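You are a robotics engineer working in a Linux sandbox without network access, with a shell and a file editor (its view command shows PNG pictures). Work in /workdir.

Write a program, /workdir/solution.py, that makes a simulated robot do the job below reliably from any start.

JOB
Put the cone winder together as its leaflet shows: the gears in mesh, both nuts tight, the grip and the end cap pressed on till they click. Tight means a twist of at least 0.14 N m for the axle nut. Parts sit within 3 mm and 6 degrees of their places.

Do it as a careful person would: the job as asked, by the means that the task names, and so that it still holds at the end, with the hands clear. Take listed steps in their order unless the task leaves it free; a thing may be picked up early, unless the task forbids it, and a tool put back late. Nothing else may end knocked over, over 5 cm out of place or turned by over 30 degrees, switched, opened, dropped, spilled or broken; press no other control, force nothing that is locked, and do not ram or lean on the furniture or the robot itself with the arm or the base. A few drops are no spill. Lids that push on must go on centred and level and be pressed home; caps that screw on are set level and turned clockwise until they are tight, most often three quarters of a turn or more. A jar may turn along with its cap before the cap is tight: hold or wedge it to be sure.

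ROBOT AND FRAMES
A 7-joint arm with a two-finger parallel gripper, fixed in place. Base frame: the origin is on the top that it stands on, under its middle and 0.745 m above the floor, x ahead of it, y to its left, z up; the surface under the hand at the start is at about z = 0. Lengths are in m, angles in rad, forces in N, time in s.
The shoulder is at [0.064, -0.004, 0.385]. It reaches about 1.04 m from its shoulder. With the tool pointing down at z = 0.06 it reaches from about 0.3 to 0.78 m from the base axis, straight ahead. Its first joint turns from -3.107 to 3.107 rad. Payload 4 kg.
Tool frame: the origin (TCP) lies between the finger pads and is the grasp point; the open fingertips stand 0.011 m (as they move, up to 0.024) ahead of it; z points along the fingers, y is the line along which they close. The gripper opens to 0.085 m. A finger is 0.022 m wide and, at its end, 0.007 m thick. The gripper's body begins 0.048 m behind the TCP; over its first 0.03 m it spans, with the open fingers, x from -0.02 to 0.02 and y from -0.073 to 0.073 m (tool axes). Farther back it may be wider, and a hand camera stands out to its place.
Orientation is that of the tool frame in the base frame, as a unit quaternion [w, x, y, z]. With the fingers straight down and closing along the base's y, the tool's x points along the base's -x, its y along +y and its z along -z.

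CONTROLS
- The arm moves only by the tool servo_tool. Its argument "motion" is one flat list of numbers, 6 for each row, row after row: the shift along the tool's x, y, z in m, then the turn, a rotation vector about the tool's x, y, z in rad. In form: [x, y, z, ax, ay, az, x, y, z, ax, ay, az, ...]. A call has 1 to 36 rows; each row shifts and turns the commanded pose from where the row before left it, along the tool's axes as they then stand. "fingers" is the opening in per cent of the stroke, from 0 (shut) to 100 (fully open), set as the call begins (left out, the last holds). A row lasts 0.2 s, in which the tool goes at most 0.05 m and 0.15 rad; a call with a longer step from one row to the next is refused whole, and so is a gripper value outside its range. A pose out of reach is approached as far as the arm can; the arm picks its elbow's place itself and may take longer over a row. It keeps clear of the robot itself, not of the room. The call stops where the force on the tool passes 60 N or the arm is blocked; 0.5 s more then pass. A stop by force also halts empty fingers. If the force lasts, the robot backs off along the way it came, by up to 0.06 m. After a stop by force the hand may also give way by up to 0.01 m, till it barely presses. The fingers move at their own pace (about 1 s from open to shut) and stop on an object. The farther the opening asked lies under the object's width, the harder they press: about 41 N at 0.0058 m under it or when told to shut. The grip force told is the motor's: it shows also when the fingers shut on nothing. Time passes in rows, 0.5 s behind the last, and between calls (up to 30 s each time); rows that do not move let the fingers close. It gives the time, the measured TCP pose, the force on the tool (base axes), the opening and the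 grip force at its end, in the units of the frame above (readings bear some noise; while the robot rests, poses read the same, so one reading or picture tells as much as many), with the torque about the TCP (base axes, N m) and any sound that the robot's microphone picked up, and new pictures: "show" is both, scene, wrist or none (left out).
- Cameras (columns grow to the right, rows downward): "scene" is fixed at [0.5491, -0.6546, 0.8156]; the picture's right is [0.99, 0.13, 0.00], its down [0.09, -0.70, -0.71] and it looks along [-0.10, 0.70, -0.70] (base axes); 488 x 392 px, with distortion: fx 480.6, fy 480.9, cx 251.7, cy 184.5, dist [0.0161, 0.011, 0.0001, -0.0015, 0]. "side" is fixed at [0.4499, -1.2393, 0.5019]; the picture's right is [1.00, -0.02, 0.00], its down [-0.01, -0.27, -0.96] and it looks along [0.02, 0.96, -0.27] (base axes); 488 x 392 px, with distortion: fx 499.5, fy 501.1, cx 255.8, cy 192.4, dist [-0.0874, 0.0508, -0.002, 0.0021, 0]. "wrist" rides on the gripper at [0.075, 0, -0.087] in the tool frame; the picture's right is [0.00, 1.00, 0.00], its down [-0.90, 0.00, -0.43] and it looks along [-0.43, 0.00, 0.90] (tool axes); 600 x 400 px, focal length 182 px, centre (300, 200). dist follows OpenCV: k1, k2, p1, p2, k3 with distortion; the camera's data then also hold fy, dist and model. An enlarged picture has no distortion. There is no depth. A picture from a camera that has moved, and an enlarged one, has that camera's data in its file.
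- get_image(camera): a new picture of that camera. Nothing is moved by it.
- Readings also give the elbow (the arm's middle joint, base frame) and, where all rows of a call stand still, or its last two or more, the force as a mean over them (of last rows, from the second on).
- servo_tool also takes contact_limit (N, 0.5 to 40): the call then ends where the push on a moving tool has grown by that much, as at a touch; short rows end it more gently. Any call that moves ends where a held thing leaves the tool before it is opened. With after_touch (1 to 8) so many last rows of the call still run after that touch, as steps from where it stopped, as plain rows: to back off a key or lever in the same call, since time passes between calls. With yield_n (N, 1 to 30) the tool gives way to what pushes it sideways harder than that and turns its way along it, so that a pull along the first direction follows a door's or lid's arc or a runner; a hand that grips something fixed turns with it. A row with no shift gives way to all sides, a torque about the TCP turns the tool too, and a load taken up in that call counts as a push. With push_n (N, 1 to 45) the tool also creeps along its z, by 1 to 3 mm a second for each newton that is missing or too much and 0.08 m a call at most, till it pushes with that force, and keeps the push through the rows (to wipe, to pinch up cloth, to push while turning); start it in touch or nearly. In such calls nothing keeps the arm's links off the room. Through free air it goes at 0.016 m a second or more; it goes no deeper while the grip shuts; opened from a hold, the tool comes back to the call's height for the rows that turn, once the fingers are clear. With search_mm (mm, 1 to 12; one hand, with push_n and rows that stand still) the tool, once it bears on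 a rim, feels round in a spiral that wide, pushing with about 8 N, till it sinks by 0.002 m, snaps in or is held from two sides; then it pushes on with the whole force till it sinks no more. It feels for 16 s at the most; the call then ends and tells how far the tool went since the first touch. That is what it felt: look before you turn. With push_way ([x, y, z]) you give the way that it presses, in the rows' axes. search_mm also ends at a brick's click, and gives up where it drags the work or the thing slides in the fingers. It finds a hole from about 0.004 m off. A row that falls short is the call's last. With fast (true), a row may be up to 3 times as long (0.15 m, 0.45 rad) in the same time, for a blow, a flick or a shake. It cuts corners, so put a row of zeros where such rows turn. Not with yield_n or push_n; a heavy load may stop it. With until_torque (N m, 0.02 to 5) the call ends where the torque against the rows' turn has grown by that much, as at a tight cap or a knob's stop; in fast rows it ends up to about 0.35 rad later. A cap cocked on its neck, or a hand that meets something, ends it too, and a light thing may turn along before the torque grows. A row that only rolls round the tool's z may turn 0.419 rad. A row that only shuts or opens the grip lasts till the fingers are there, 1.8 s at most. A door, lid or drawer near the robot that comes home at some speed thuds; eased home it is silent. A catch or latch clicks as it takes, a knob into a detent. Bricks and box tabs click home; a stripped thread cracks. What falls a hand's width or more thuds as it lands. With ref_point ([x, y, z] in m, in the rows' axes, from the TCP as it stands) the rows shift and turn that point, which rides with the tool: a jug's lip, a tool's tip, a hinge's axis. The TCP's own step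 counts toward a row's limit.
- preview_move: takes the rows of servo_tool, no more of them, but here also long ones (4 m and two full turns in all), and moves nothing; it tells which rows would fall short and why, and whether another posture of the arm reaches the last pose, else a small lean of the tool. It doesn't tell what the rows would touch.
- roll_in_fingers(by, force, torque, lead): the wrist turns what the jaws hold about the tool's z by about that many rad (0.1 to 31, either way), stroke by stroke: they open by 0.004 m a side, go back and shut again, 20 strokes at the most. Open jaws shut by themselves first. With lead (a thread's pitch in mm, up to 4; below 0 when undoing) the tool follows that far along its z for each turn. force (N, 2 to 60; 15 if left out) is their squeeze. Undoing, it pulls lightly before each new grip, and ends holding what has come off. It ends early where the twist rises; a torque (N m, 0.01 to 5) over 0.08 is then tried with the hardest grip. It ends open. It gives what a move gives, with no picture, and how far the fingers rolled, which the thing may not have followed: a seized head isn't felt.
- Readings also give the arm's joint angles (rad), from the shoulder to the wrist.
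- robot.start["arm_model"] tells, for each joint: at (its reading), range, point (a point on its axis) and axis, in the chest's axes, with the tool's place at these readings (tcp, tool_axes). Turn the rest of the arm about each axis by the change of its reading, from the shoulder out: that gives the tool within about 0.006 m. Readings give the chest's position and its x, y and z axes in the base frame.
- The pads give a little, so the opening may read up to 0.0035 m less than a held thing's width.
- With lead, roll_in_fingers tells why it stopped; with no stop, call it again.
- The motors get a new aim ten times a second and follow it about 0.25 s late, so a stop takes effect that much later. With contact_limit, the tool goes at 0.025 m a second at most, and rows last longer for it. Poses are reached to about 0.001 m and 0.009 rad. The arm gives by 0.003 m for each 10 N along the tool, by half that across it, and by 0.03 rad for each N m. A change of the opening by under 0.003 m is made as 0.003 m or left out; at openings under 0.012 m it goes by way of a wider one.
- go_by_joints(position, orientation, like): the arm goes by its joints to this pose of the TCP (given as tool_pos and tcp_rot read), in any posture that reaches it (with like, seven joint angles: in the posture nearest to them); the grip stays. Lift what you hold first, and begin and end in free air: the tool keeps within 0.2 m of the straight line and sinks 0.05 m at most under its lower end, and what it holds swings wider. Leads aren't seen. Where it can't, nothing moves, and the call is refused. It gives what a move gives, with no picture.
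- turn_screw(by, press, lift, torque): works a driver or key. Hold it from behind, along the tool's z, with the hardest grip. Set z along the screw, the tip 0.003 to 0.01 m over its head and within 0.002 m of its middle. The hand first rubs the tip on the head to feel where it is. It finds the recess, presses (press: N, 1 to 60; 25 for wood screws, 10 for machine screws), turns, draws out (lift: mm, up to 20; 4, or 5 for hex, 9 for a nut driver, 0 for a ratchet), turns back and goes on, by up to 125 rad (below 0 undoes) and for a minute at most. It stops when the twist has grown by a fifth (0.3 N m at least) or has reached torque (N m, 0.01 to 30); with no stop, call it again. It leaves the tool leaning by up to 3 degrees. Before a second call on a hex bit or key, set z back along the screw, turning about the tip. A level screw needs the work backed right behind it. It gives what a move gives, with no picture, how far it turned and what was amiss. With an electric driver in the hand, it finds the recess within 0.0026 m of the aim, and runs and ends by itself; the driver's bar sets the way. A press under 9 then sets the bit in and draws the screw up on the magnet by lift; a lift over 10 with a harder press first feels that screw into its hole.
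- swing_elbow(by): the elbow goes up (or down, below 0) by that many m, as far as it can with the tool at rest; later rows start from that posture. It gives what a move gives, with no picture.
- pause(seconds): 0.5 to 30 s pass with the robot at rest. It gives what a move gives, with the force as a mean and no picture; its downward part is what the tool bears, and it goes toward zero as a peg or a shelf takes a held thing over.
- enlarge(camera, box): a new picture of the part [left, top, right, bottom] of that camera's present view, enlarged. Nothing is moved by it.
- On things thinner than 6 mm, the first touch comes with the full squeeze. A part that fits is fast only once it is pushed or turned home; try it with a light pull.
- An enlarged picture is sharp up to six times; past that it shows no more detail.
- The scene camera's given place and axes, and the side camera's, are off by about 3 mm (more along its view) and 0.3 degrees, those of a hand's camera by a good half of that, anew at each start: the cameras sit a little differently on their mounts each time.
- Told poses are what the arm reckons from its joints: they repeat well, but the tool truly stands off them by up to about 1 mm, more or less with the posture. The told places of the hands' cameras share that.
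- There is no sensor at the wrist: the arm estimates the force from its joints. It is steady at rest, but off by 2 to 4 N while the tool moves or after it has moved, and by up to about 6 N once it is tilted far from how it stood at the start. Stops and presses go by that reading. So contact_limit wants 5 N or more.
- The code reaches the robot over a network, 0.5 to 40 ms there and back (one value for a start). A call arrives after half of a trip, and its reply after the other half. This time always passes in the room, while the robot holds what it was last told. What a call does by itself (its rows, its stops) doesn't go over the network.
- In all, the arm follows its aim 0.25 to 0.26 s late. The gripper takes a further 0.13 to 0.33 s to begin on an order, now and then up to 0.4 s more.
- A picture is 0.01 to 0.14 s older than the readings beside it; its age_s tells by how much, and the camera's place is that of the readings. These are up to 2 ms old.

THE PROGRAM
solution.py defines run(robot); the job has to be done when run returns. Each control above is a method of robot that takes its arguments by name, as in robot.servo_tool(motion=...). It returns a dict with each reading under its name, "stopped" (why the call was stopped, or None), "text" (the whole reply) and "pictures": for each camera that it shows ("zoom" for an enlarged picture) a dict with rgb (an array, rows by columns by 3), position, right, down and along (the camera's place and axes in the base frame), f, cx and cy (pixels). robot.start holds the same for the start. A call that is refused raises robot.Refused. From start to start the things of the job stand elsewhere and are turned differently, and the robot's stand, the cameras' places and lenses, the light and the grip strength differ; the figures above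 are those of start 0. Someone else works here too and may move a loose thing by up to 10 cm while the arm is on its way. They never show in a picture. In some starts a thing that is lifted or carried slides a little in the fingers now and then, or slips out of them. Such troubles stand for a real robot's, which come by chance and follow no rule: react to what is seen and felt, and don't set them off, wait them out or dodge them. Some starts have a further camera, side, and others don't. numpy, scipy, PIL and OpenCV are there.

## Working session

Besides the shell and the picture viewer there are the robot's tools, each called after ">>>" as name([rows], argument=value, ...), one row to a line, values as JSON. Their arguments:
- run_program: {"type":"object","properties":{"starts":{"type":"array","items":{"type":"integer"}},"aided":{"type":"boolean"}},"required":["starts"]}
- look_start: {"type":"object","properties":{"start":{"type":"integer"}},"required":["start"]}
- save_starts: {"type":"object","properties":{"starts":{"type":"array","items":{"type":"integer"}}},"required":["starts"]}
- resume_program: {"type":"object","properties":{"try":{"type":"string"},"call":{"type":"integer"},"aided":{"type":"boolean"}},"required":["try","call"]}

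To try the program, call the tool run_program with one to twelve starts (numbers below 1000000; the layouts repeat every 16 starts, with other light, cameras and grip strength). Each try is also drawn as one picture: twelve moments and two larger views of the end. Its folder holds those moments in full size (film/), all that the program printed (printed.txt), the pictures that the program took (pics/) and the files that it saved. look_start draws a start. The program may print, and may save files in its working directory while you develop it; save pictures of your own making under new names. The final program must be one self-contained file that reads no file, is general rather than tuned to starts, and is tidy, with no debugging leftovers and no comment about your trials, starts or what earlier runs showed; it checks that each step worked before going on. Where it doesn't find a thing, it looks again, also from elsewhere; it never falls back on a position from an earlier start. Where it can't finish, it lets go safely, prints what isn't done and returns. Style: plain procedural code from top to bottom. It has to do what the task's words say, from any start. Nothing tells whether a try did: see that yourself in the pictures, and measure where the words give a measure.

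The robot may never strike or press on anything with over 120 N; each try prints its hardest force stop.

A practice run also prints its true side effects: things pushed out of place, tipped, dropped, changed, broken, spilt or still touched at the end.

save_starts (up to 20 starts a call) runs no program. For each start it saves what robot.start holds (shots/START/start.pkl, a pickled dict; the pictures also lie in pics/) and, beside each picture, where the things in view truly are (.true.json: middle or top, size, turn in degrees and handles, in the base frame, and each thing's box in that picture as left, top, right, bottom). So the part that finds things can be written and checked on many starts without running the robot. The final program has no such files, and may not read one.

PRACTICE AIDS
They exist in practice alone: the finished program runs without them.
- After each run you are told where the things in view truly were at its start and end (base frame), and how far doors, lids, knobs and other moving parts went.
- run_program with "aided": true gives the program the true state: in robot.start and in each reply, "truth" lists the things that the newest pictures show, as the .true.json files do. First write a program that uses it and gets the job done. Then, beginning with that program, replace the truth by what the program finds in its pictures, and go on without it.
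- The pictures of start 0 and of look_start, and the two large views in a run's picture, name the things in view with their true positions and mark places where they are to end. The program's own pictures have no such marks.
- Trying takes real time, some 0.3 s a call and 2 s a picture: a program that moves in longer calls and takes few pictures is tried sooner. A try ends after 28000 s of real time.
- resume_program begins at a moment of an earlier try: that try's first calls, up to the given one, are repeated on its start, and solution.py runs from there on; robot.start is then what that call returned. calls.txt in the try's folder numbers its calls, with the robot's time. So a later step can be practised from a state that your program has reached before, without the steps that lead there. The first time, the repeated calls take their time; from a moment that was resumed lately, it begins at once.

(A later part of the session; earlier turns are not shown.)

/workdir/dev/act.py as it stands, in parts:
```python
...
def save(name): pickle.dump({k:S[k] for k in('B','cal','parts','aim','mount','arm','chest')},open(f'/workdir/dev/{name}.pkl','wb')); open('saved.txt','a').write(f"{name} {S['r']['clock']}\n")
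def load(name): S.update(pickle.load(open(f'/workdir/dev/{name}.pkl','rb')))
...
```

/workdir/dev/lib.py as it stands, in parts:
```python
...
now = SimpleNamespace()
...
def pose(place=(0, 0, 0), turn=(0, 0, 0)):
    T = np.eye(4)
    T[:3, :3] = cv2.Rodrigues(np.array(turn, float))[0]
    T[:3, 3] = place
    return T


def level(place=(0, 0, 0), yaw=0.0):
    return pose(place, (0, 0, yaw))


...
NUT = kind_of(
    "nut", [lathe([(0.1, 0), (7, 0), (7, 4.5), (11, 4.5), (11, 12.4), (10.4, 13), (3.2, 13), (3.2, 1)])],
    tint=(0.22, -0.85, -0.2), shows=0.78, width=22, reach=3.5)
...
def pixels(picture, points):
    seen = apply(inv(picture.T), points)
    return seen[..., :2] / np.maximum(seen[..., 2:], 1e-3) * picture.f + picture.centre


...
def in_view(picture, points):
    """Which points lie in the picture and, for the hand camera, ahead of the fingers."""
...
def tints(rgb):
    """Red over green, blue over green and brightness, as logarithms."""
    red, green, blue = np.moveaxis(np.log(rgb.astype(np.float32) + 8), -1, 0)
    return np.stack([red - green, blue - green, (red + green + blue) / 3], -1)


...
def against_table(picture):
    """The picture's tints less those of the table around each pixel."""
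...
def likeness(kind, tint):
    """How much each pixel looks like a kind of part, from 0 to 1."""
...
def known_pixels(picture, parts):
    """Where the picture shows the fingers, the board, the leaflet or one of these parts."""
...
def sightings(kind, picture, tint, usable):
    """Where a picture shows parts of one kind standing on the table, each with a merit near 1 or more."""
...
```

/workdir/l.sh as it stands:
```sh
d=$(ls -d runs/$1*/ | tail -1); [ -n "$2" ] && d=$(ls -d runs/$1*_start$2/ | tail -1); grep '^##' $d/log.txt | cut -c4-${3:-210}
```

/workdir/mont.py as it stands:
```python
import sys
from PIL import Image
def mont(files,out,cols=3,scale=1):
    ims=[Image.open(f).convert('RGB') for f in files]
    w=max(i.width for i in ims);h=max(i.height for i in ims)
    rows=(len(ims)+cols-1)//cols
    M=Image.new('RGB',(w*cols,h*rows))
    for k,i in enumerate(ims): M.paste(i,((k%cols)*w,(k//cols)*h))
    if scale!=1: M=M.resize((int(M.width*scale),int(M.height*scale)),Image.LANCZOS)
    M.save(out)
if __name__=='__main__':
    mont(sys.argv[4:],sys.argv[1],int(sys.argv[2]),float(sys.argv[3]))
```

```bash
cd /workdir; d=runs/028_start116; python3 mont.py /tmp/m.png 3 0.8 $d/dbg_015.jpg $d/dbg_016.jpg $d/dbg_035.jpg $d/dbg_036.jpg $d/dbg_037.jpg $d/dbg_040.jpg; sed -n '/^145 /p;/^332 /p' $d/log.txt; sed -n '/^24[0-9] /,/^280 /p' $d/log.txt | grep '^##' | cut -c1-200
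```

```text
145 servo_tool {'motion': 11, 'contact_limit': 8} t: 229.5 | p: [0.4721, -0.0193, 0.0702] | F: [-1.0, 0.3, 0.6] | gap: 0.0285 | grip: 19.0 | q: [-0.07, 0.812, -0.028, 1.979, 0.059, 0.354, 2.349] | stopped in row 11: the force on the tool changed by as much as was asked; the commanded pose now lies on the row's line, as far along as the tool got
332 servo_tool {'motion': 2, 'push_n': 10, 'search_mm': 3} t: 871.3 | p: [0.4474, 0.0124, 0.0758] | F: [-0.5, -1.6, 2.5] | gap: 0.0218 | grip: 17.8 | q: [0.056, 0.77, 0.028, 2.086, -0.04, 0.269, -0.555] | the tool went since the first touch: [0.0005, 0.0033, -0.0138] | stopped in row 2: it sank and bears again, or is held from two sides; the commanded pose is now the measured one
## 241 716 tighten_nut -> True
## 244 719 measure_fitted nut T[528.8, -76.3, 52.5] yaw -45.0 lean 0.0 -> True score 0.71 [0.2, 0.3, 0.4] -151.7 TRUE-d [-0.0, -0.0, -0.4] yaw -9.0 tilt 0 dbg 29
## 247 727 measure_fitted crank gear T[471.8, -19.3, 28.0] yaw -44.0 lean 0.0 -> True score 0.74 [-0.6, 0.2, -0.5] 1.0 TRUE-d [-0.2, 0.1, 0.5] yaw -44.0 tilt 0 dbg 30
## 247 727 find grip [534.0, -81.5, 0.0] -> grip
## 252 732 measure_part grip -> True T[226.3, -184.2, 0.0] yaw -0.0 lean 0.0 TRUE-d [0.7, 0.2, -0.0] yaw -114.0 tilt 0 dbg 31
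## 256 737 go_over [271] grip -> T[232.7, -191.2, 42.3] yaw 132.0 lean 157.1
## 260 742 measure_held 0 -> True score 0.79 grasp [7.1, 0.0, 42.7] d [-0.7, 0.0, -0.0] [0.1, 0.3, 0.0] TRUE-d [0.4, -0.1, -0.3] yaw -114.0 tilt 1 dbg 32
## 261 744 pick_up grip [60] -> True
## 265 748 go_over [41] grip -> T[403.8, -134.6, 42.1] yaw 162.2 lean 156.9
## 266 748 measure_held -> True score 0.78 grasp [7.0, 0.4, 42.4] d [-0.1, 0.4, -0.3] [-0.0, -0.4, -0.0] TRUE-d [1.0, 0.5, -0.4] yaw -84.0 tilt 1 dbg 33
## 271 757 set_down -> True
## 271 757 find grip [403.3, -133.9, 0.0] -> grip
## 277 763 measure_part grip -> True T[394.9, -130.6, -0.0] yaw -0.0 lean 0.0 TRUE-d [0.1, -0.4, 0.0] yaw -84.0 tilt 0 dbg 34
```

View /tmp/m.png

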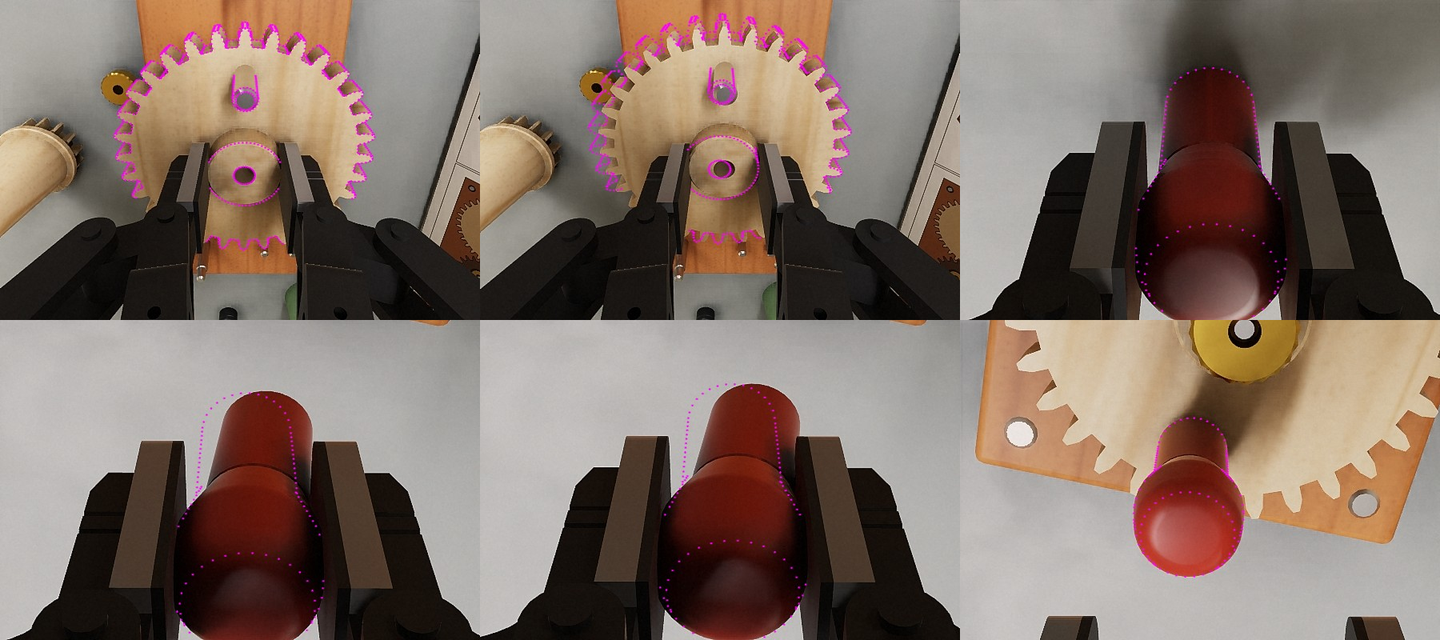

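```bash
cd /workdir; sed -n '/^17[5-9] /,/^30[5-9] /p' runs/028_start124/log.txt | grep -v '^[0-9]* \(enlarge\)' | cut -c1-230 | awk 'NR<32 || NR>115'; ls runs/028_start124 | head -60 | tr '\n' ' '
```

```text
175 servo_tool {'motion': 4} t: 245.3 | p: [0.4283, 0.3196, 0.1502] | F: [-1.6, 0.4, -1.3] | gap: 0.036 | grip: 0.2 | q: [0.712, 0.733, -0.003, 1.695, 0.009, 0.714, -0.817]
## 176 245 measure_fitted idler gear T[427.6, 319.5, 28.0] yaw -170.0 lean 0.0 -> True score 0.75 [0.1, 0.2, -0.7] -90.3 TRUE-d [0.3, 0.4, 0.7] yaw -60.0 tilt 0 dbg 20
## 176 245 find nut [435.0, 319.5, 0.0] -> nut
177 servo_tool {'motion': 1, 'fingers': 42.35294117647058} t: 246.3 | p: [0.4281, 0.3196, 0.1497] | F: [-1.6, 0.3, -1.2] | gap: 0.036 | grip: 0.2 | q: [0.712, 0.735, -0.003, 1.695, 0.009, 0.714, -0.817]
178 servo_tool {'motion': 3} t: 248.1 | p: [0.428, 0.3202, 0.2002] | F: [-0.2, 0.3, -0.8] | gap: 0.036 | grip: 0.0 | q: [0.712, 0.648, -0.003, 1.655, 0.007, 0.838, -0.817]
179 go_by_joints {} t: 254.3 | p: [0.151, 0.526, 0.2001] | F: [1.1, -1.0, 0.1] | gap: 0.0355 | grip: 0.1 | q: [1.367, 0.735, -0.052, 1.477, 0.045, 0.93, 1.079]
180 servo_tool {'motion': 3} t: 255.4 | p: [0.1514, 0.526, 0.1498] | F: [-0.9, -1.5, 1.1] | gap: 0.036 | grip: 0.1 | q: [1.377, 0.812, -0.033, 1.515, 0.033, 0.817, 1.087]
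## 182 255 measure_part nut -> True T[153.1, 525.5, -0.0] yaw -0.0 lean 0.0 TRUE-d [-0.1, 0.5, 0.5] yaw 75.0 tilt 0 dbg 21
183 servo_tool {'motion': 2} t: 261.0 | p: [0.1514, 0.526, 0.16] | F: [-2.0, 0.7, -0.1] | gap: 0.0355 | grip: 0.1 | q: [1.375, 0.796, -0.035, 1.51, 0.035, 0.838, 1.087]
184 go_by_joints {} t: 265.3 | p: [0.1533, 0.526, 0.1603] | F: [-0.5, -1.6, -0.7] | gap: 0.0355 | grip: 0.1 | q: [1.354, 0.796, -0.065, 1.508, 0.059, 0.838, 2.33]
185 servo_tool {'motion': 2} t: 266.2 | p: [0.1529, 0.5253, 0.1501] | F: [0.3, 0.4, -0.3] | gap: 0.036 | grip: 0.1 | q: [1.353, 0.812, -0.066, 1.517, 0.063, 0.813, 2.327]
186 preview_move {'motion': 1} every row is in reach
## 186 266 go_over [352] nut -> T[153.1, 525.5, 27.8] yaw 36.0 lean 180.0
187 servo_tool {'motion': 5} t: 267.7 | p: [0.1526, 0.5252, 0.049] | F: [-1.3, -0.8, -0.3] | gap: 0.0355 | grip: 0.0 | q: [1.361, 0.993, -0.052, 1.536, 0.073, 0.614, 2.318]
188 servo_tool {'motion': 7, 'contact_limit': 10} t: 269.6 | p: [0.1528, 0.5258, 0.0277] | F: [-0.4, -0.3, 2.0] | gap: 0.036 | grip: 0.1 | q: [1.36, 1.035, -0.054, 1.529, 0.082, 0.578, 2.311]
189 servo_tool {'motion': 1, 'fingers': 17.64705882352941} t: 270.9 | p: [0.1528, 0.5257, 0.0276] | F: [-0.3, -0.2, 2.1] | gap: 0.0147 | grip: 0.0 | q: [1.36, 1.035, -0.054, 1.529, 0.082, 0.578, 2.311]
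190 servo_tool {'motion': 1, 'fingers': 42.35294117647058} t: 272.2 | p: [0.1528, 0.5257, 0.0276] | F: [-0.4, -0.2, 2.0] | gap: 0.036 | grip: 0.1 | q: [1.36, 1.035, -0.054, 1.529, 0.082, 0.578, 2.311]
191 servo_tool {'motion': 6} t: 273.9 | p: [0.1533, 0.5258, 0.1499] | F: [-3.1, -0.5, -0.2] | gap: 0.036 | grip: 0.1 | q: [1.347, 0.813, -0.073, 1.515, 0.072, 0.813, 2.32]
## 191 274 pick_up nut [60] -> False
## 191 274 find nut [153.3, 525.8, 0.0] -> nut
192 servo_tool {'motion': 1, 'fingers': 42.35294117647058} t: 274.7 | p: [0.1529, 0.5257, 0.1495] | F: [-2.1, -1.1, 0.3] | gap: 0.0355 | grip: 0.0 | q: [1.349, 0.813, -0.073, 1.515, 0.072, 0.813, 2.32]
193 go_by_joints {} t: 275.9 | p: [0.1529, 0.5258, 0.1496] | F: [-2.1, -1.1, 0.3] | gap: 0.0355 | grip: 0.1 | q: [1.349, 0.813, -0.073, 1.515, 0.072, 0.813, 2.32]
194 servo_tool {'motion': 2} t: 276.8 | p: [0.1529, 0.5257, 0.1496] | F: [-2.0, -1.1, 0.2] | gap: 0.0355 | grip: 0.2 | q: [1.349, 0.813, -0.073, 1.515, 0.072, 0.813, 2.32]
## 195 277 measure_part nut -> False T[153.1, 525.5, -0.0] yaw -0.0 lean 0.0 TRUE-d [20.9, 77.5, 0.5] yaw 83.0 tilt 0 dbg 22
## 195 277 pick_up nut [60] -> False
## 195 277 find nut [152.9, 525.7, 0.0] -> nut
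196 servo_tool {'motion': 1, 'fingers': 42.35294117647058} t: 279.9 | p: [0.1529, 0.5257, 0.1496] | F: [-2.0, -1.1, 0.3] | gap: 0.0355 | grip: 0.1 | q: [1.349, 0.813, -0.073, 1.515, 0.072, 0.813, 2.32]
197 servo_tool {'motion': 2} t: 281.2 | p: [0.1535, 0.5256, 0.18] | F: [-0.2, -0.8, -1.0] | gap: 0.036 | grip: 0.1 | q: [1.356, 0.764, -0.059, 1.496, 0.051, 0.881, 2.337]
198 go_by_joints {} t: 286.1 | p: [0.3308, 0.2107, 0.1707] | F: [-1.5, 1.8, -0.3] | gap: 0.036 | grip: 0.2 | q: [0.635, 0.611, -0.03, 1.927, 0.019, 0.852, 0.867]
199 go_by_joints {} t: 289.3 | p: [0.2756, 0.0488, 0.1801] | F: [-1.7, 1.0, -1.8] | gap: 0.036 | grip: 0.1 | q: [0.211, 0.522, -0.002, 2.183, -0.002, 0.841, -0.007]
200 servo_tool {'motion': 2} t: 290.2 | p: [0.2755, 0.0487, 0.1497] | F: [-2.2, 0.6, 0.6] | gap: 0.0355 | grip: 0.0 | q: [0.213, 0.606, -0.002, 2.201, -0.002, 0.742, -0.005]
286 servo_tool {'motion': 5} t: 591.8 | p: [0.9368, 0.2498, 0.0469] | F: [1.9, -5.5, -0.1] | gap: 0.0348 | grip: 0.1 | q: [0.365, 1.475, 0.176, 0.834, -0.133, -0.15, -0.087]
287 servo_tool {'motion': 7, 'contact_limit': 10} t: 593.8 | p: [0.9365, 0.2502, 0.0258] | F: [0.5, -5.2, -0.6] | gap: 0.0348 | grip: 0.0 | q: [0.367, 1.522, 0.183, 0.796, -0.143, -0.159, -0.091]
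288 servo_tool {'motion': 1, 'fingers': 17.64705882352941} t: 595.1 | p: [0.9366, 0.2503, 0.0261] | F: [1.1, -4.7, 1.2] | gap: 0.0147 | grip: 0.1 | q: [0.367, 1.52, 0.183, 0.796, -0.141, -0.159, -0.091]
289 servo_tool {'motion': 1, 'fingers': 42.35294117647058} t: 596.2 | p: [0.9365, 0.2502, 0.026] | F: [0.5, -5.1, 0.4] | gap: 0.036 | grip: 0.1 | q: [0.367, 1.522, 0.183, 0.796, -0.141, -0.159, -0.091]
290 servo_tool {'motion': 6} t: 597.9 | p: [0.9364, 0.2504, 0.1502] | F: [0.6, -4.5, 0.5] | gap: 0.036 | grip: 0.1 | q: [0.367, 1.272, 0.159, 0.953, -0.112, -0.072, -0.073]
## 290 598 pick_up nut [60] -> False
## 290 598 find nut [936.4, 250.4, 0.0] -> nut
291 servo_tool {'motion': 1, 'fingers': 42.35294117647058} t: 598.6 | p: [0.9364, 0.2504, 0.1502] | F: [0.6, -4.6, 0.3] | gap: 0.036 | grip: 0.1 | q: [0.367, 1.272, 0.161, 0.953, -0.112, -0.072, -0.073]
292 go_by_joints {} t: 599.5 | p: [0.9364, 0.2504, 0.15] | F: [0.5, -4.5, 0.3] | gap: 0.036 | grip: 0.0 | q: [0.367, 1.274, 0.161, 0.953, -0.112, -0.072, -0.073]
293 servo_tool {'motion': 2} t: 600.4 | p: [0.9364, 0.2504, 0.1501] | F: [0.4, -4.6, 0.3] | gap: 0.036 | grip: 0.1 | q: [0.367, 1.272, 0.161, 0.953, -0.112, -0.072, -0.073]
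## 295 600 measure_part nut -> True T[953.5, 253.9, -0.0] yaw -0.0 lean 0.0 TRUE-d [-606.5, 66.1, 52.5] yaw 146.0 tilt 0 dbg 31
296 go_by_joints {} t: 605.0 | p: [0.9364, 0.2504, 0.1501] | F: [0.5, -4.5, 0.4] | gap: 0.036 | grip: 0.0 | q: [0.367, 1.274, 0.161, 0.953, -0.112, -0.072, -0.073]
297 servo_tool {'motion': 2} t: 605.9 | p: [0.9364, 0.2504, 0.1501] | F: [0.5, -4.6, 0.3] | gap: 0.036 | grip: 0.0 | q: [0.367, 1.274, 0.161, 0.953, -0.112, -0.072, -0.073]
298 preview_move {'motion': 1} every row is in reach
## 298 606 go_over [16] nut -> T[936.6, 250.3, 25.9] yaw -168.0 lean 122.7
299 servo_tool {'motion': 5} t: 607.4 | p: [0.9369, 0.2497, 0.047] | F: [0.2, -4.0, 0.7] | gap: 0.036 | grip: 0.1 | q: [0.365, 1.477, 0.175, 0.834, -0.134, -0.152, -0.086]
300 servo_tool {'motion': 7, 'contact_limit': 10} t: 609.3 | p: [0.9367, 0.2503, 0.0258] | F: [0.0, -5.1, 0.9] | gap: 0.036 | grip: 0.0 | q: [0.367, 1.522, 0.183, 0.794, -0.143, -0.159, -0.089]
301 servo_tool {'motion': 1, 'fingers': 17.64705882352941} t: 610.6 | p: [0.9368, 0.2503, 0.0262] | F: [-0.2, -5.9, 2.3] | gap: 0.0147 | grip: 0.1 | q: [0.367, 1.522, 0.183, 0.794, -0.143, -0.159, -0.089]
302 servo_tool {'motion': 1, 'fingers': 42.35294117647058} t: 611.7 | p: [0.9368, 0.2503, 0.026] | F: [0.8, -5.2, 1.5] | gap: 0.0355 | grip: 0.2 | q: [0.367, 1.522, 0.183, 0.794, -0.143, -0.159, -0.089]
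303 servo_tool {'motion': 6} t: 613.5 | p: [0.937, 0.2503, 0.1505] | F: [-0.9, -4.9, 0.6] | gap: 0.0355 | grip: 0.1 | q: [0.365, 1.274, 0.159, 0.953, -0.112, -0.072, -0.072]
## 303 614 pick_up nut [60] -> False
## 303 614 find nut [937.0, 250.3, 0.0] -> nut
304 servo_tool {'motion': 1, 'fingers': 42.35294117647058} t: 614.2 | p: [0.9368, 0.2502, 0.1501] | F: [-0.9, -4.9, 0.7] | gap: 0.0355 | grip: 0.1 | q: [0.365, 1.274, 0.159, 0.953, -0.112, -0.073, -0.072]
305 go_by_joints {} t: 615.0 | p: [0.9369, 0.2502, 0.1501] | F: [-1.0, -5.0, 0.6] | gap: 0.0355 | grip: 0.0 | q: [0.365, 1.274, 0.159, 0.953, -0.112, -0.073, -0.072]
calls.txt dbg_001.jpg dbg_001.pkl dbg_002.jpg dbg_002.pkl dbg_003.jpg dbg_003.pkl dbg_004.jpg dbg_004.pkl dbg_005.jpg dbg_005.pkl dbg_006.jpg dbg_006.pkl dbg_007.jpg dbg_007.pkl dbg_008.jpg dbg_008.pkl dbg_009.jpg dbg_009.pkl dbg_010.jpg dbg_010.pkl dbg_011.jpg dbg_011.pkl dbg_012.jpg dbg_012.pkl dbg_013.jpg dbg_013.pkl dbg_014.jpg dbg_014.pkl dbg_015.jpg dbg_015.pkl dbg_016.jpg dbg_016.pkl dbg_017.jpg dbg_017.pkl dbg_018.jpg dbg_018.pkl dbg_019.jpg dbg_019.pkl dbg_020.jpg dbg_020.pkl dbg_021.jpg dbg_021.pkl dbg_022.jpg dbg_022.pkl dbg_023.jpg dbg_023.pkl dbg_024.jpg dbg_024.pkl dbg_025.jpg dbg_025.pkl dbg_026.jpg dbg_026.pkl dbg_027.jpg dbg_027.pkl dbg_028.jpg dbg_028.pkl dbg_029.jpg dbg_029.pkl dbg_030.jpg 
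```

```bash
cd /workdir; d=runs/028_start124; ./l.sh 028 124 | sed -n '/^245\|^24[0-9] \|^2[5-8][0-9] /p' | head -30; grep -c . $d/log.txt; ls $d/pics | wc -l; ls $d/pics | sed -n '45,200p' | grep png | tr '\n' ' '; grep -n 'enlarge' $d/log.txt | sed -n '48,80p' | cut -d' ' -f1 | tr '\n' ' '
```

```text
242 348 pin_shift None [347.0, 319.1, 64.3] -> T[0.1, 0.5, 0.0] yaw -0.0 lean 0.0
243 348 measure_held -> True score 0.69 grasp [-0.7, 0.0, 28.0] d [0.1, -0.2, 0.0] [0.0, 0.4, -0.0] TRUE-d [0.0, 1.1, 0.4] yaw 144.0 tilt 0 dbg 28
246 352 lower_on [60] 0.0643 None 0.0085 -> 0.0064
249 527 tighten_nut -> True
252 530 measure_fitted nut T[347.0, 319.1, 52.5] yaw 0.2 lean 0.0 -> True score 0.75 [-0.0, 0.3, 1.0] -103.8 TRUE-d [0.0, 0.5, -1.0] yaw 146.0 tilt 0 dbg 29
276 574 find nut [435.0, 319.5, 0.0] -> nut
281 583 measure_part nut -> True T[953.4, 254.0, -0.0] yaw -0.0 lean 0.0 TRUE-d [-606.4, 66.0, 52.5] yaw 146.0 tilt 0 dbg 30
285 590 go_over [16] nut -> T[936.5, 250.4, 25.9] yaw -168.0 lean 122.7
557
208
053_zoom.png 058_zoom.png 059_zoom.png 068_zoom.png 074_zoom.png 076_zoom.png 077_zoom.png 085_zoom.png 089_zoom.png 090_zoom.png 099_zoom.png 104_zoom.png 107_zoom.png 108_zoom.png 115_zoom.png 119_zoom.png 120_zoom.png 128_zoom.png 134_zoom.png 136_zoom.png 137_zoom.png 145_zoom.png 150_zoom.png 151_zoom.png 159_zoom.png 164_zoom.png 166_zoom.png 167_zoom.png 174_zoom.png 179_zoom.png 180_zoom.png 187_zoom.png 193_zoom.png 195_zoom.png 196_zoom.png 203_zoom.png 208_zoom.png 209_zoom.png 224_zoom.png 231_zoom.png 232_zoom.png 240_zoom.png 248_zoom.png 249_zoom.png 259_zoom.png 260_zoom.png 268_zoom.png 273_zoom.png 275_zoom.png 276_zoom.png 288_zoom.png 292_zoom.png 295_zoom.png 298_zoom.png 301_zoom.png 305_zoom.png 309_zoom.png 313_zoom.png 317_zoom.png 318_zoom.png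 332_zoom.png 333_zoom.png 345_zoom.png 346_zoom.png 359_zoom.png 360_zoom.png 372_zoom.png 373_zoom.png 386_zoom.png 387_zoom.png 399_zoom.png 400_zoom.png 413_zoom.png 414_zoom.png 426_zoom.png 427_zoom.png 441_zoom.png 442_zoom.png 210:167 212:169 214:170 222:176 229:181 230:182 247:195 256:201 257:202 267:210 277:217 279:218 290:227 291:228 300:235 307:240 309:242 311:243 323:252 328:256 331:259 334:262 337:265 340:268 344:272 348:276 353:280 354:281 371:294 372:295 388:307 389:308 405:320 
```

```bash
cd /workdir; d=runs/028_start124; ls $d/pics | head -20 | tr '\n' ' '; python3 mont.py /tmp/m.png 3 0.8 $d/pics/208_zoom.png $d/pics/288_zoom.png $d/pics/292_zoom.png $d/pics/295_zoom.png $d/pics/298_zoom.png $d/pics/301_zoom.png $d/pics/305_zoom.png $d/pics/313_zoom.png $d/dbg_030.jpg
```

```text
000_scene.json 000_scene.png 000_side.json 000_side.png 000_wrist.json 000_wrist.png 001_zoom.json 001_zoom.png 006_zoom.json 006_zoom.png 010_wrist.json 010_wrist.png 011_zoom.json 011_zoom.png 012_zoom.json 012_zoom.png 016_wrist.json 016_wrist.png 017_zoom.json 017_zoom.png 
```

View /tmp/m.png

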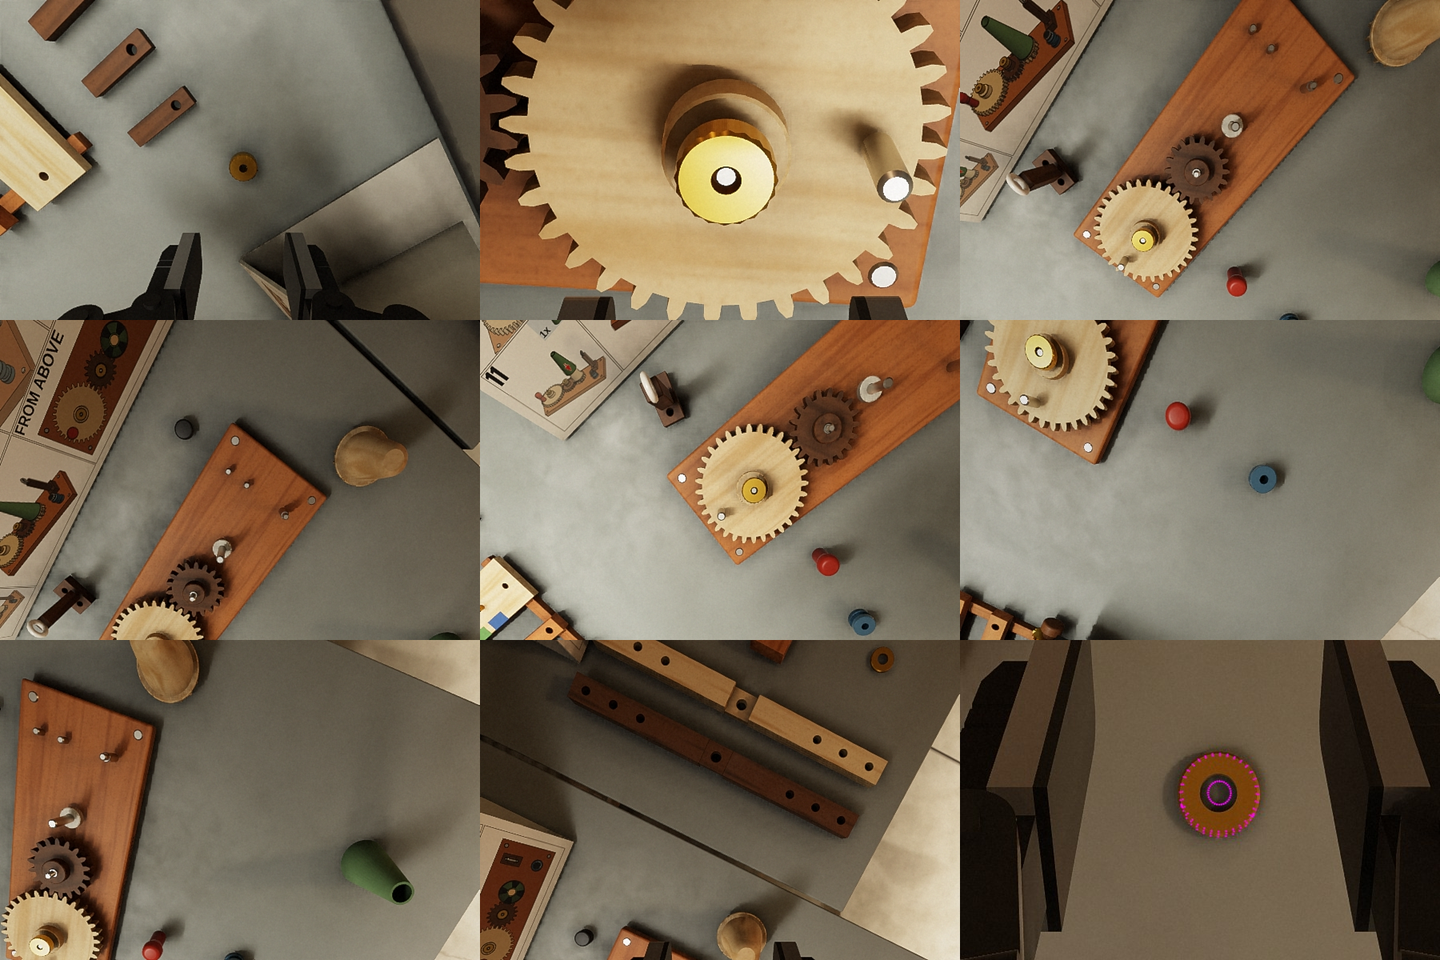

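```bash
cd /workdir; cat dev/sv.py | head -60; cat runs/028_start124/pics/208_zoom.json; ./l.sh 028 124 | head -8; ls dev
```

```text
from wrap import *
import glob,sys
sys.path.insert(0,'/workdir'); import tr,os
os.chdir('/workdir')
def surveys(pat='runs/02[23]*/survey.pkl'):
    for f in sorted(glob.glob(pat)):
        s=int(f.split('start')[1].split('/')[0]); B,out=pickle.load(open(f,'rb'))
        yield s,B,[p for _,p,_ in out],[(NAMES[t['name']],level((*t['centre'][:2],0),np.radians(t['yaw']))) for t in tr.truth(s%16) if t['name'] in NAMES]
def silhouette(model,T,pic):
    m=np.zeros(pic.rgb.shape[:2],np.uint8)
    for q in np.round(pixels(pic,apply(T,model.quads))).astype(np.int32): cv2.fillConvexPoly(m,q,1)
    return m
{"position": [0.0911, 0.5713, 0.2371], "right": [0.5897, 0.8076, 0.0016], "down": [0.7287, -0.5329, 0.4302], "along": [0.3482, -0.2525, -0.9028], "f": 382.6, "cx": 301.6, "cy": 254.6, "age_s": 0.032}26 42 find_board -> T[435.0, 319.5, 0.0] yaw 0.2 lean 0.0
45 68 survey -> None cran cone spin idle yarn grip roll nut nut coll coll coll end 
45 68 find collar [435.0, 319.5, 0.0] -> collar
50 87 measure_part collar -> True T[494.3, 420.0, -0.0] yaw -0.0 lean 0.0 TRUE-d [-0.3, -0.0, 0.0] yaw 46.0 tilt 0 dbg 1
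53 91 go_over [333] collar -> T[494.3, 420.0, 26.9] yaw -126.0 lean 180.0
57 96 measure_held 0 -> True score 0.66 grasp [-0.2, 0.4, 26.8] d [-0.3, 0.4, 0.0] [0.0, -0.5, 0.0] TRUE-d [-0.2, 1.3, 0.0] yaw 46.0 tilt 0 dbg 2
58 98 pick_up collar [60] -> True
64 107 pin_shift None [347.0, 319.1, 64.3] -> T[0.2, 0.5, -0.0] yaw -0.0 lean 0.0
__pycache__
act.py
ba0.py
cal0.pkl
collect.py
core.py
dims.pkl
dims.py
dims2.py
dims3.py
e1.py
e2.py
e3.py
e4.py
e5.py
full.py
lib.py
lib0.py
s1.pkl
s2.pkl
s3.pkl
s4.pkl
s5.pkl
s6.pkl
state.pkl
sv.py
util.py
vis0.py
wrap.py
```

```bash
cd /workdir; cat > /tmp/n.py <<'E'
import sys; sys.path.insert(0,'/workdir/dev')
from wrap import *
name,T,p,held,fitted,B=pickle.load(open('runs/028_start124/dbg_022.pkl','rb'))
now.board=B; now.leaflet=B@pose((0,.148,0)); 
nm,T0,p0,_,_,_=pickle.load(open('runs/028_start124/dbg_001.pkl','rb'))
rgb=np.array(Image.open('runs/028_start124/pics/043_zoom.png')) if False else None
now.table=np.median(tints(p.rgb)[150:250,150:250].reshape(-1,3),0); print(now.table)
tint=against_table(p); usable=~known_pixels(p,[])
t=level((.174,.603,0)); uv=pixels(p,t[:3,3]).astype(int); print(uv,tint[uv[1]-5,uv[0]-8],usable[uv[1],uv[0]], in_view(p,t[:3,3]))
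print([(s.T[:3,3],s.merit) for s in sightings(NUT,p,tint,usable)])
Image.fromarray(np.uint8(p.rgb*(0.3+.7*usable[...,None]))).save('/tmp/m.png')
print(likeness(NUT,tint)[uv[1]-10:uv[1]+10:3,uv[0]-10:uv[0]+10:3].round(2))
E
python3 /tmp/n.py; ls runs/028_start124/pics | grep zoom.png | head -18 | tr '\n' ' '
```

```text
[ 0.03822136 -0.15415049  4.4542212 ]
[373 284] [ 0.2536888 -0.6275501 -0.8215976] False False
[]
[[0.   0.   0.   0.01 0.06 0.01 0.  ]
 [0.   0.13 0.51 0.49 0.51 0.54 0.52]
 [0.22 0.48 0.44 0.35 0.66 0.63 0.62]
 [0.49 0.32 0.64 0.81 0.77 0.79 0.79]
 [0.69 0.77 0.77 0.71 0.71 0.77 0.75]
 [0.52 0.56 0.56 0.53 0.55 0.61 0.79]
 [0.   0.   0.   0.   0.   0.   0.53]]
001_zoom.png 006_zoom.png 011_zoom.png 012_zoom.png 017_zoom.png 018_zoom.png 024_zoom.png 025_zoom.png 030_zoom.png 031_zoom.png 036_zoom.png 039_zoom.png 043_zoom.png 046_zoom.png 050_zoom.png 053_zoom.png 058_zoom.png 059_zoom.png 
```

```bash
cd /workdir; f() { sed -n "/^$2 /,/^$3 /p" runs/$1/log.txt | grep -v '^[0-9]* \(enlarge\)' | sed "s/servo_tool/sv/; s/'motion'/m/; s/ | gap.*| q:/ q/" | cut -c1-${4:-210}; }; f 028_start125 347 385; ./l.sh 028 125 | head -2
```

```text
## 347 844 measure_fitted roller T[497.2, 289.6, 18.0] yaw -0.0 lean 0.0 -> True score 0.76 [-0.1, -0.2, 1.0] -18.2 TRUE-d [-0.1, 0.6, -1.0] yaw -150.0 tilt 0 dbg 44
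## 347 844 find end cap [385.2, 319.6, 0.0] -> end cap
348 sv {m: 1, 'fingers': 37.64705882352941} t: 845.7 | p: [0.4964, 0.289, 0.1498] | F: [0.2, -1.6, 0.5] q [0.581, 0.775, 0.0, 1.597, -0.005, 0.735, -0.058]
349 sv {m: 3} t: 847.1 | p: [0.4964, 0.2896, 0.2001] | F: [1.2, -0.4, -0.6] q [0.581, 0.695, -0.002, 1.559, -0.002, 0.853, -0.061]
350 go_by_joints {} t: 849.4 | p: [0.628, 0.5092, 0.1998] | F: [0.4, -1.3, -1.1] q [0.86, 1.037, 0.15, 0.906, 0.077, 0.855, -0.536]
351 sv {m: 3} t: 850.5 | p: [0.6277, 0.5091, 0.1497] | F: [1.3, -1.2, 0.0] q [0.864, 1.096, 0.154, 0.944, 0.079, 0.756, -0.552]
## 353 850 measure_part end cap -> True T[631.3, 509.9, -0.0] yaw -0.0 lean 0.0 TRUE-d [-0.3, 1.1, 0.8] yaw -33.0 tilt 0 dbg 45
354 sv {m: 3} t: 857.0 | p: [0.6275, 0.5096, 0.2002] | F: [1.6, -1.6, 0.3] q [0.86, 1.033, 0.148, 0.913, 0.079, 0.846, -0.534]
355 go_by_joints {} t: 859.1 | p: [0.6304, 0.5092, 0.2002] | F: [1.0, -0.9, 0.1] q [0.735, 1.131, -0.016, 0.646, 0.051, 1.117, -0.133]
356 sv {m: 3} t: 860.2 | p: [0.6306, 0.5093, 0.1499] | F: [1.5, -1.5, 0.8] q [0.737, 1.18, -0.014, 0.698, 0.052, 1.014, -0.138]
357 preview_move {m: 1} every row is in reach
## 357 860 go_over [26] end cap -> T[630.4, 509.2, 28.9] yaw -144.0 lean 165.7
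358 sv {m: 5} t: 861.8 | p: [0.6392, 0.5028, 0.0608] | F: [6.0, -10.6, 11.4] q [0.698, 1.302, -0.04, 0.721, 0.042, 0.862, -0.094]
359 sv {m: 4} t: 863.1 | p: [0.6209, 0.5174, 0.1395] | F: [1.4, -1.0, -0.9] q [0.768, 1.196, 0.003, 0.695, 0.065, 1.014, -0.171]
## 359 863 pick_up end cap [60] -> False
## 359 863 find end cap [620.9, 517.4, 0.0] -> end cap
360 sv {m: 1, 'fingers': 37.64705882352941} t: 863.8 | p: [0.621, 0.5174, 0.1396] | F: [1.5, -1.0, -1.0] q [0.768, 1.197, 0.003, 0.695, 0.065, 1.014, -0.169]
361 sv {m: 4} t: 865.4 | p: [0.6208, 0.518, 0.2205] | F: [0.8, -0.7, 0.5] q [0.768, 1.122, 0.002, 0.595, 0.061, 1.185, -0.159]
362 go_by_joints {} t: 866.2 | p: [0.6296, 0.5095, 0.2203] | F: [0.6, -1.6, 0.1] q [0.737, 1.119, -0.016, 0.607, 0.051, 1.171, -0.122]
363 sv {m: 4} t: 867.5 | p: [0.6304, 0.5088, 0.1499] | F: [0.1, -1.5, -0.3] q [0.735, 1.182, -0.014, 0.695, 0.052, 1.021, -0.129]
## 365 868 measure_part end cap -> True T[631.6, 510.1, -0.0] yaw -0.0 lean 0.0 TRUE-d [-0.6, 0.9, 0.8] yaw -33.0 tilt 0 dbg 46
366 sv {m: 2} t: 873.9 | p: [0.6307, 0.5094, 0.1807] | F: [1.2, -1.9, -0.4] q [0.735, 1.152, -0.016, 0.663, 0.052, 1.08, -0.127]
367 go_by_joints {} t: 874.6 | p: [0.6305, 0.5092, 0.1802] | F: [1.3, -1.8, -0.6] q [0.735, 1.152, -0.016, 0.663, 0.052, 1.08, -0.127]
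368 sv {m: 2} t: 875.7 | p: [0.6305, 0.5096, 0.1496] | F: [0.2, -2.7, -0.3] q [0.737, 1.185, -0.014, 0.688, 0.052, 1.023, -0.129]
369 preview_move {m: 1} every row is in reach
## 369 876 go_over [24] end cap -> T[630.7, 509.4, 28.9] yaw -144.0 lean 165.7
370 sv {m: 5} t: 877.2 | p: [0.6351, 0.5075, 0.0559] | F: [3.6, -4.8, 5.6] q [0.714, 1.314, -0.03, 0.707, 0.042, 0.871, -0.115]
371 sv {m: 5} t: 878.7 | p: [0.6246, 0.5127, 0.1445] | F: [1.8, -1.7, -0.1] q [0.764, 1.182, 0.03, 0.714, 0.024, 1.002, -0.138]
## 371 879 pick_up end cap [60] -> False
## 371 879 find end cap [624.6, 512.7, 0.0] -> end cap
372 sv {m: 1, 'fingers': 37.64705882352941} t: 879.4 | p: [0.6247, 0.5129, 0.1448] | F: [1.9, -1.8, -0.2] q [0.764, 1.182, 0.03, 0.712, 0.024, 1.002, -0.138]
373 sv {m: 3} t: 880.7 | p: [0.625, 0.5129, 0.1999] | F: [0.8, -1.1, 0.4] q [0.763, 1.127, 0.028, 0.653, 0.024, 1.115, -0.133]
374 go_by_joints {} t: 881.4 | p: [0.6306, 0.51, 0.2] | F: [0.4, -1.0, 0.8] q [0.744, 1.138, 0.016, 0.628, 0.014, 1.131, -0.113]
375 sv {m: 3} t: 882.5 | p: [0.6303, 0.5092, 0.1495] | F: [0.6, -1.6, -0.1] q [0.742, 1.18, 0.016, 0.702, 0.016, 1.012, -0.117]
## 377 882 measure_part end cap -> True T[631.6, 510.2, -0.0] yaw -0.0 lean 0.0 TRUE-d [-0.6, 0.8, 0.8] yaw -33.0 tilt 0 dbg 47
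378 sv {m: 2} t: 888.8 | p: [0.6303, 0.5094, 0.1806] | F: [1.4, -1.4, -0.1] q [0.742, 1.147, 0.014, 0.674, 0.016, 1.072, -0.115]
379 go_by_joints {} t: 889.5 | p: [0.6302, 0.5092, 0.1797] | F: [1.4, -1.3, 0.0] q [0.742, 1.147, 0.014, 0.674, 0.016, 1.072, -0.115]
380 sv {m: 2} t: 890.6 | p: [0.6304, 0.5096, 0.1496] | F: [1.5, -2.2, 0.9] q [0.742, 1.18, 0.014, 0.698, 0.016, 1.014, -0.117]
381 preview_move {m: 1} every row is in reach
## 381 891 go_over [24] end cap -> T[630.7, 509.5, 28.9] yaw -144.0 lean 165.7
382 sv {m: 5} t: 892.2 | p: [0.6302, 0.5093, 0.0507] | F: [0.7, -1.7, 1.0] q [0.742, 1.316, 0.014, 0.717, 0.016, 0.86, -0.12]
383 sv {m: 7, 'contact_limit': 10} t: 894.1 | p: [0.6305, 0.5098, 0.0285] | F: [0.6, -2.2, 0.9] q [0.744, 1.354, 0.016, 0.703, 0.016, 0.836, -0.122]
384 sv {m: 1, 'fingers': 12.941176470588237} t: 895.8 | p: [0.6306, 0.5098, 0.0287] | F: [0.6, -2.1, 1.0] q [0.744, 1.353, 0.016, 0.703, 0.016, 0.836, -0.122]
25 39 find_board -> T[385.2, 319.6, 0.0] yaw -0.0 lean 0.0
44 66 survey -> None cran cone spin idle yarn grip roll nut nut coll coll coll end 
```

```bash
cd /workdir; f() { sed -n "/^$2 /,/^$3 /p" runs/$1/log.txt | grep -v '^[0-9]* \(enlarge\)' | sed "s/servo_tool/sv/; s/'motion'/m/; s/ | gap.*| q:/ q/" | cut -c1-${4:-210}; }; f 028_start120 324 374 250
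```

```text
## 324 794 pin_shift None [290.1, -546.6, 51.7] -> T[-0.0, 0.0, -0.1] yaw -0.0 lean 0.0
## 325 794 measure_held -> True score 0.75 grasp [-0.6, -0.0, 26.3] d [0.0, 0.4, -0.1] [-0.0, -0.1, 0.0] TRUE-d [-0.5, -0.9, 0.1] yaw 53.0 tilt 0 dbg 41
326 sv {m: 3} t: 795.5 | p: [0.2902, -0.5467, 0.12] | F: [1.4, 0.3, 0.4] q [-1.161, 0.965, 0.028, 1.276, -0.03, 0.901, 0.147]
327 sv {m: 4} t: 796.8 | p: [0.2902, -0.547, 0.0806] | F: [1.5, 0.8, 1.1] q [-1.161, 1.028, 0.03, 1.281, -0.033, 0.831, 0.15]
328 sv {m: 11, 'contact_limit': 8} t: 799.5 | p: [0.2902, -0.5472, 0.0442] | F: [2.7, 1.3, 2.2] q [-1.161, 1.091, 0.03, 1.276, -0.037, 0.773, 0.152]
## 328 800 lower_on [60] 0.0517 None 0.002 -> 0.0
329 sv {m: 1, 'fingers': 44.705882352941174} t: 800.7 | p: [0.2902, -0.5471, 0.044] | F: [2.9, 0.6, 0.3] q [-1.161, 1.093, 0.03, 1.276, -0.038, 0.773, 0.152]
330 sv {m: 5} t: 802.2 | p: [0.2908, -0.5471, 0.1505] | F: [1.2, 0.9, 0.3] q [-1.155, 0.916, 0.037, 1.265, -0.037, 0.953, 0.15]
## 331 802 measure_fitted roller T[290.1, -546.6, 18.0] yaw -90.1 lean 0.0 -> True score 0.76 [0.1, -0.1, 0.5] 17.8 TRUE-d [-0.3, -0.3, -0.5] yaw 53.0 tilt 0 dbg 42
## 331 802 find end cap [320.3, -434.7, 0.0] -> end cap
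332 sv {m: 1, 'fingers': 37.64705882352941} t: 803.5 | p: [0.2908, -0.547, 0.1501] | F: [1.4, 0.7, 0.2] q [-1.155, 0.918, 0.037, 1.265, -0.037, 0.953, 0.15]
333 sv {m: 2} t: 804.7 | p: [0.2905, -0.5475, 0.1809] | F: [1.5, 0.8, 0.4] q [-1.155, 0.876, 0.038, 1.243, -0.037, 1.016, 0.15]
334 go_by_joints {} t: 807.4 | p: [0.4702, -0.6592, 0.1798] | F: [1.3, 0.5, -2.3] q [-1.391, 1.077, -0.478, 1.192, -0.086, 0.375, 0.812]
335 sv {m: 2} t: 808.4 | p: [0.4699, -0.6594, 0.1502] | F: [1.4, 0.8, 0.0] q [-1.396, 1.126, -0.489, 1.197, -0.08, 0.328, 0.834]
## 337 808 measure_part end cap -> True T[479.7, -664.7, -0.0] yaw -0.0 lean 0.0 TRUE-d [0.3, -0.3, 0.8] yaw -5.0 tilt 0 dbg 43
## 337 808 go_over [0] end cap -> None
## 337 808 pick_up end cap [60] -> False
## 337 808 find end cap [469.9, -659.4, 0.0] -> end cap
338 sv {m: 1, 'fingers': 37.64705882352941} t: 813.6 | p: [0.4703, -0.659, 0.1497] | F: [1.8, 1.5, -0.4] q [-1.395, 1.127, -0.489, 1.197, -0.08, 0.328, 0.834]
339 sv {m: 2} t: 814.9 | p: [0.4707, -0.6592, 0.1598] | F: [2.5, 0.0, -0.9] q [-1.393, 1.11, -0.485, 1.196, -0.082, 0.344, 0.827]
340 go_by_joints {} t: 818.0 | p: [0.4235, -0.5744, 0.3199] | F: [2.4, 0.8, -0.3] q [-1.004, 0.721, 0.01, 1.133, -0.005, 0.958, 0.005]
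341 sv {m: 2} t: 819.0 | p: [0.4233, -0.5747, 0.32] | F: [2.4, 0.9, 0.3] q [-1.004, 0.721, 0.009, 1.133, -0.005, 0.958, 0.005]
## 343 819 measure_part end cap -> True T[480.3, -664.8, -0.0] yaw -0.0 lean 0.0 TRUE-d [-0.3, -0.2, 0.8] yaw -5.0 tilt 0 dbg 44
344 go_by_joints {} t: 827.2 | p: [0.4708, -0.6593, 0.1605] | F: [2.2, 1.0, -0.2] q [-1.4, 1.11, -0.496, 1.201, -0.066, 0.335, 0.82]
345 sv {m: 2} t: 828.1 | p: [0.4704, -0.6589, 0.1498] | F: [2.1, -1.0, -0.5] q [-1.4, 1.129, -0.497, 1.199, -0.063, 0.326, 0.827]
346 preview_move {m: 1} every row is in reach
## 346 828 go_over [2] end cap -> T[470.7, -659.2, 28.3] yaw 150.0 lean 139.9
347 sv {m: 5} t: 829.7 | p: [0.4704, -0.6592, 0.0508] | F: [2.6, 0.2, 0.2] q [-1.408, 1.318, -0.527, 1.159, -0.03, 0.206, 0.897]
348 sv {m: 7, 'contact_limit': 10} t: 831.6 | p: [0.4703, -0.6633, 0.0415] | F: [2.5, 1.7, 1.0] q [-1.391, 1.33, -0.504, 1.138, -0.026, 0.202, 0.888] | stopped in row 7: the force on the tool changed by as much as was asked; the commanded pose now li
349 sv {m: 5, 'contact_limit': 6} t: 832.9 | p: [0.4709, -0.6634, 0.0412] | F: [2.4, 1.7, -1.1] q [-1.382, 1.328, -0.494, 1.136, -0.026, 0.202, 0.883] | stopped in row 4: the force on the tool changed by as much as was asked; the commanded pose now l
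350 sv {m: 5} t: 834.4 | p: [0.4721, -0.6572, 0.1508] | F: [2.2, 1.6, -0.5] q [-1.384, 1.119, -0.482, 1.208, -0.054, 0.314, 0.805]
## 350 834 pick_up end cap [60] -> False
## 350 834 find end cap [472.1, -657.2, 0.0] -> end cap
351 sv {m: 1, 'fingers': 37.64705882352941} t: 835.1 | p: [0.4719, -0.6574, 0.1505] | F: [2.3, 1.8, -0.5] q [-1.386, 1.119, -0.482, 1.208, -0.054, 0.314, 0.806]
352 sv {m: 2} t: 836.3 | p: [0.4721, -0.6575, 0.1599] | F: [1.8, -0.8, -0.4] q [-1.384, 1.103, -0.48, 1.208, -0.056, 0.33, 0.799]
353 go_by_joints {} t: 837.2 | p: [0.4704, -0.6591, 0.16] | F: [2.9, 1.3, -0.4] q [-1.403, 1.115, -0.503, 1.197, -0.054, 0.34, 0.82]
354 sv {m: 2} t: 838.1 | p: [0.4706, -0.6588, 0.1501] | F: [1.0, -0.5, -0.8] q [-1.403, 1.131, -0.504, 1.199, -0.052, 0.325, 0.826]
## 356 838 measure_part end cap -> True T[479.8, -664.6, -0.0] yaw -0.0 lean 0.0 TRUE-d [0.2, -0.4, 0.8] yaw -5.0 tilt 0 dbg 45
357 sv {m: 2} t: 844.2 | p: [0.471, -0.6593, 0.1802] | F: [1.7, 0.6, -0.1] q [-1.4, 1.08, -0.497, 1.192, -0.059, 0.374, 0.803]
358 go_by_joints {} t: 852.6 | p: [0.4717, -0.6648, 0.1804] | F: [1.8, 0.4, -1.2] q [-1.26, 1.278, -0.216, 0.513, -0.333, 1.171, -1.824]
359 sv {m: 2} t: 853.8 | p: [0.4718, -0.6647, 0.1507] | F: [1.6, 0.6, -1.5] q [-1.267, 1.323, -0.255, 0.511, -0.297, 1.138, -1.813]
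360 preview_move {m: 1} every row is in reach
## 360 854 go_over [1] end cap -> T[472.2, -664.6, 29.1] yaw -0.0 lean 148.5
361 sv {m: 5} t: 855.4 | p: [0.472, -0.6643, 0.0505] | F: [1.5, 1.1, -0.3] q [-1.264, 1.477, -0.253, 0.48, -0.316, 1.035, -1.74]
362 sv {m: 7, 'contact_limit': 10} t: 857.3 | p: [0.4731, -0.6655, 0.0333] | F: [0.3, 0.2, 3.3] q [-1.255, 1.515, -0.246, 0.44, -0.316, 1.037, -1.74]
363 sv {m: 3, 'contact_limit': 6} t: 858.4 | p: [0.4728, -0.6657, 0.0328] | F: [1.2, -0.4, 7.8] q [-1.251, 1.515, -0.241, 0.438, -0.314, 1.037, -1.744]
364 sv {m: 1, 'fingers': 12.941176470588237} t: 860.3 | p: [0.4724, -0.6658, 0.0327] | F: [2.2, -0.9, 7.8] q [-1.251, 1.513, -0.239, 0.442, -0.312, 1.033, -1.744]
## 365 860 measure_held 0 -> True score 0.6 grasp [9.5, 0.5, 31.9] d [-0.9, 0.5, 0.0] [-0.0, -0.0, -0.0] TRUE-d [-0.6, -0.6, 0.3] yaw -5.0 tilt 0 dbg 46
366 sv {m: 5} t: 861.9 | p: [0.4713, -0.6635, 0.0758] | F: [2.6, 0.1, -1.0] q [-1.264, 1.424, -0.241, 0.517, -0.321, 1.045, -1.752]
## 366 862 pick_up end cap [60] -> True
367 sv {m: 6} t: 864.1 | p: [0.4708, -0.6635, 0.2156] | F: [0.9, 1.6, 0.6] q [-1.253, 1.248, -0.211, 0.464, -0.325, 1.246, -1.862]
368 go_by_joints {} t: 866.6 | p: [0.4047, -0.6001, 0.1903] | F: [0.9, 0.8, 0.7] q [-1.321, 1.234, -0.25, 0.562, -0.257, 1.435, -1.414] | heard: thud | stopped: the held thing left the tool; the commanded pose is now the measured one
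369 sv {m: 2} t: 867.6 | p: [0.4044, -0.5998, 0.2009] | F: [0.8, 1.3, -0.5] q [-1.319, 1.222, -0.25, 0.553, -0.258, 1.452, -1.421]
370 go_by_joints {} t: 871.1 | p: [0.2272, -0.4318, 0.1927] | F: [2.7, 0.4, -1.0] q [-1.393, 0.901, -0.086, 1.285, -0.162, 1.389, -0.478]
371 go_by_joints {} t: 872.4 | p: [0.1845, -0.3782, 0.2004] | F: [1.5, 0.9, 1.2] q [-1.419, 0.824, -0.079, 1.461, -0.11, 1.37, -0.272]
372 sv {m: 3} t: 873.5 | p: [0.1847, -0.378, 0.1496] | F: [2.1, 0.4, -0.9] q [-1.412, 0.908, -0.068, 1.48, -0.113, 1.269, -0.255]
373 preview_move {m: 1} every row is in reach
## 373 874 go_over [47] end cap -> T[184.8, -377.8, 32.3] yaw 83.9 lean 149.3
## LOST 373 end cap T[184.7, -378.0, 149.6] yaw 84.1 lean 149.2 board [-56.5, -135.6, 149.6]
374 get_image {'camera': 'scene'} 
```

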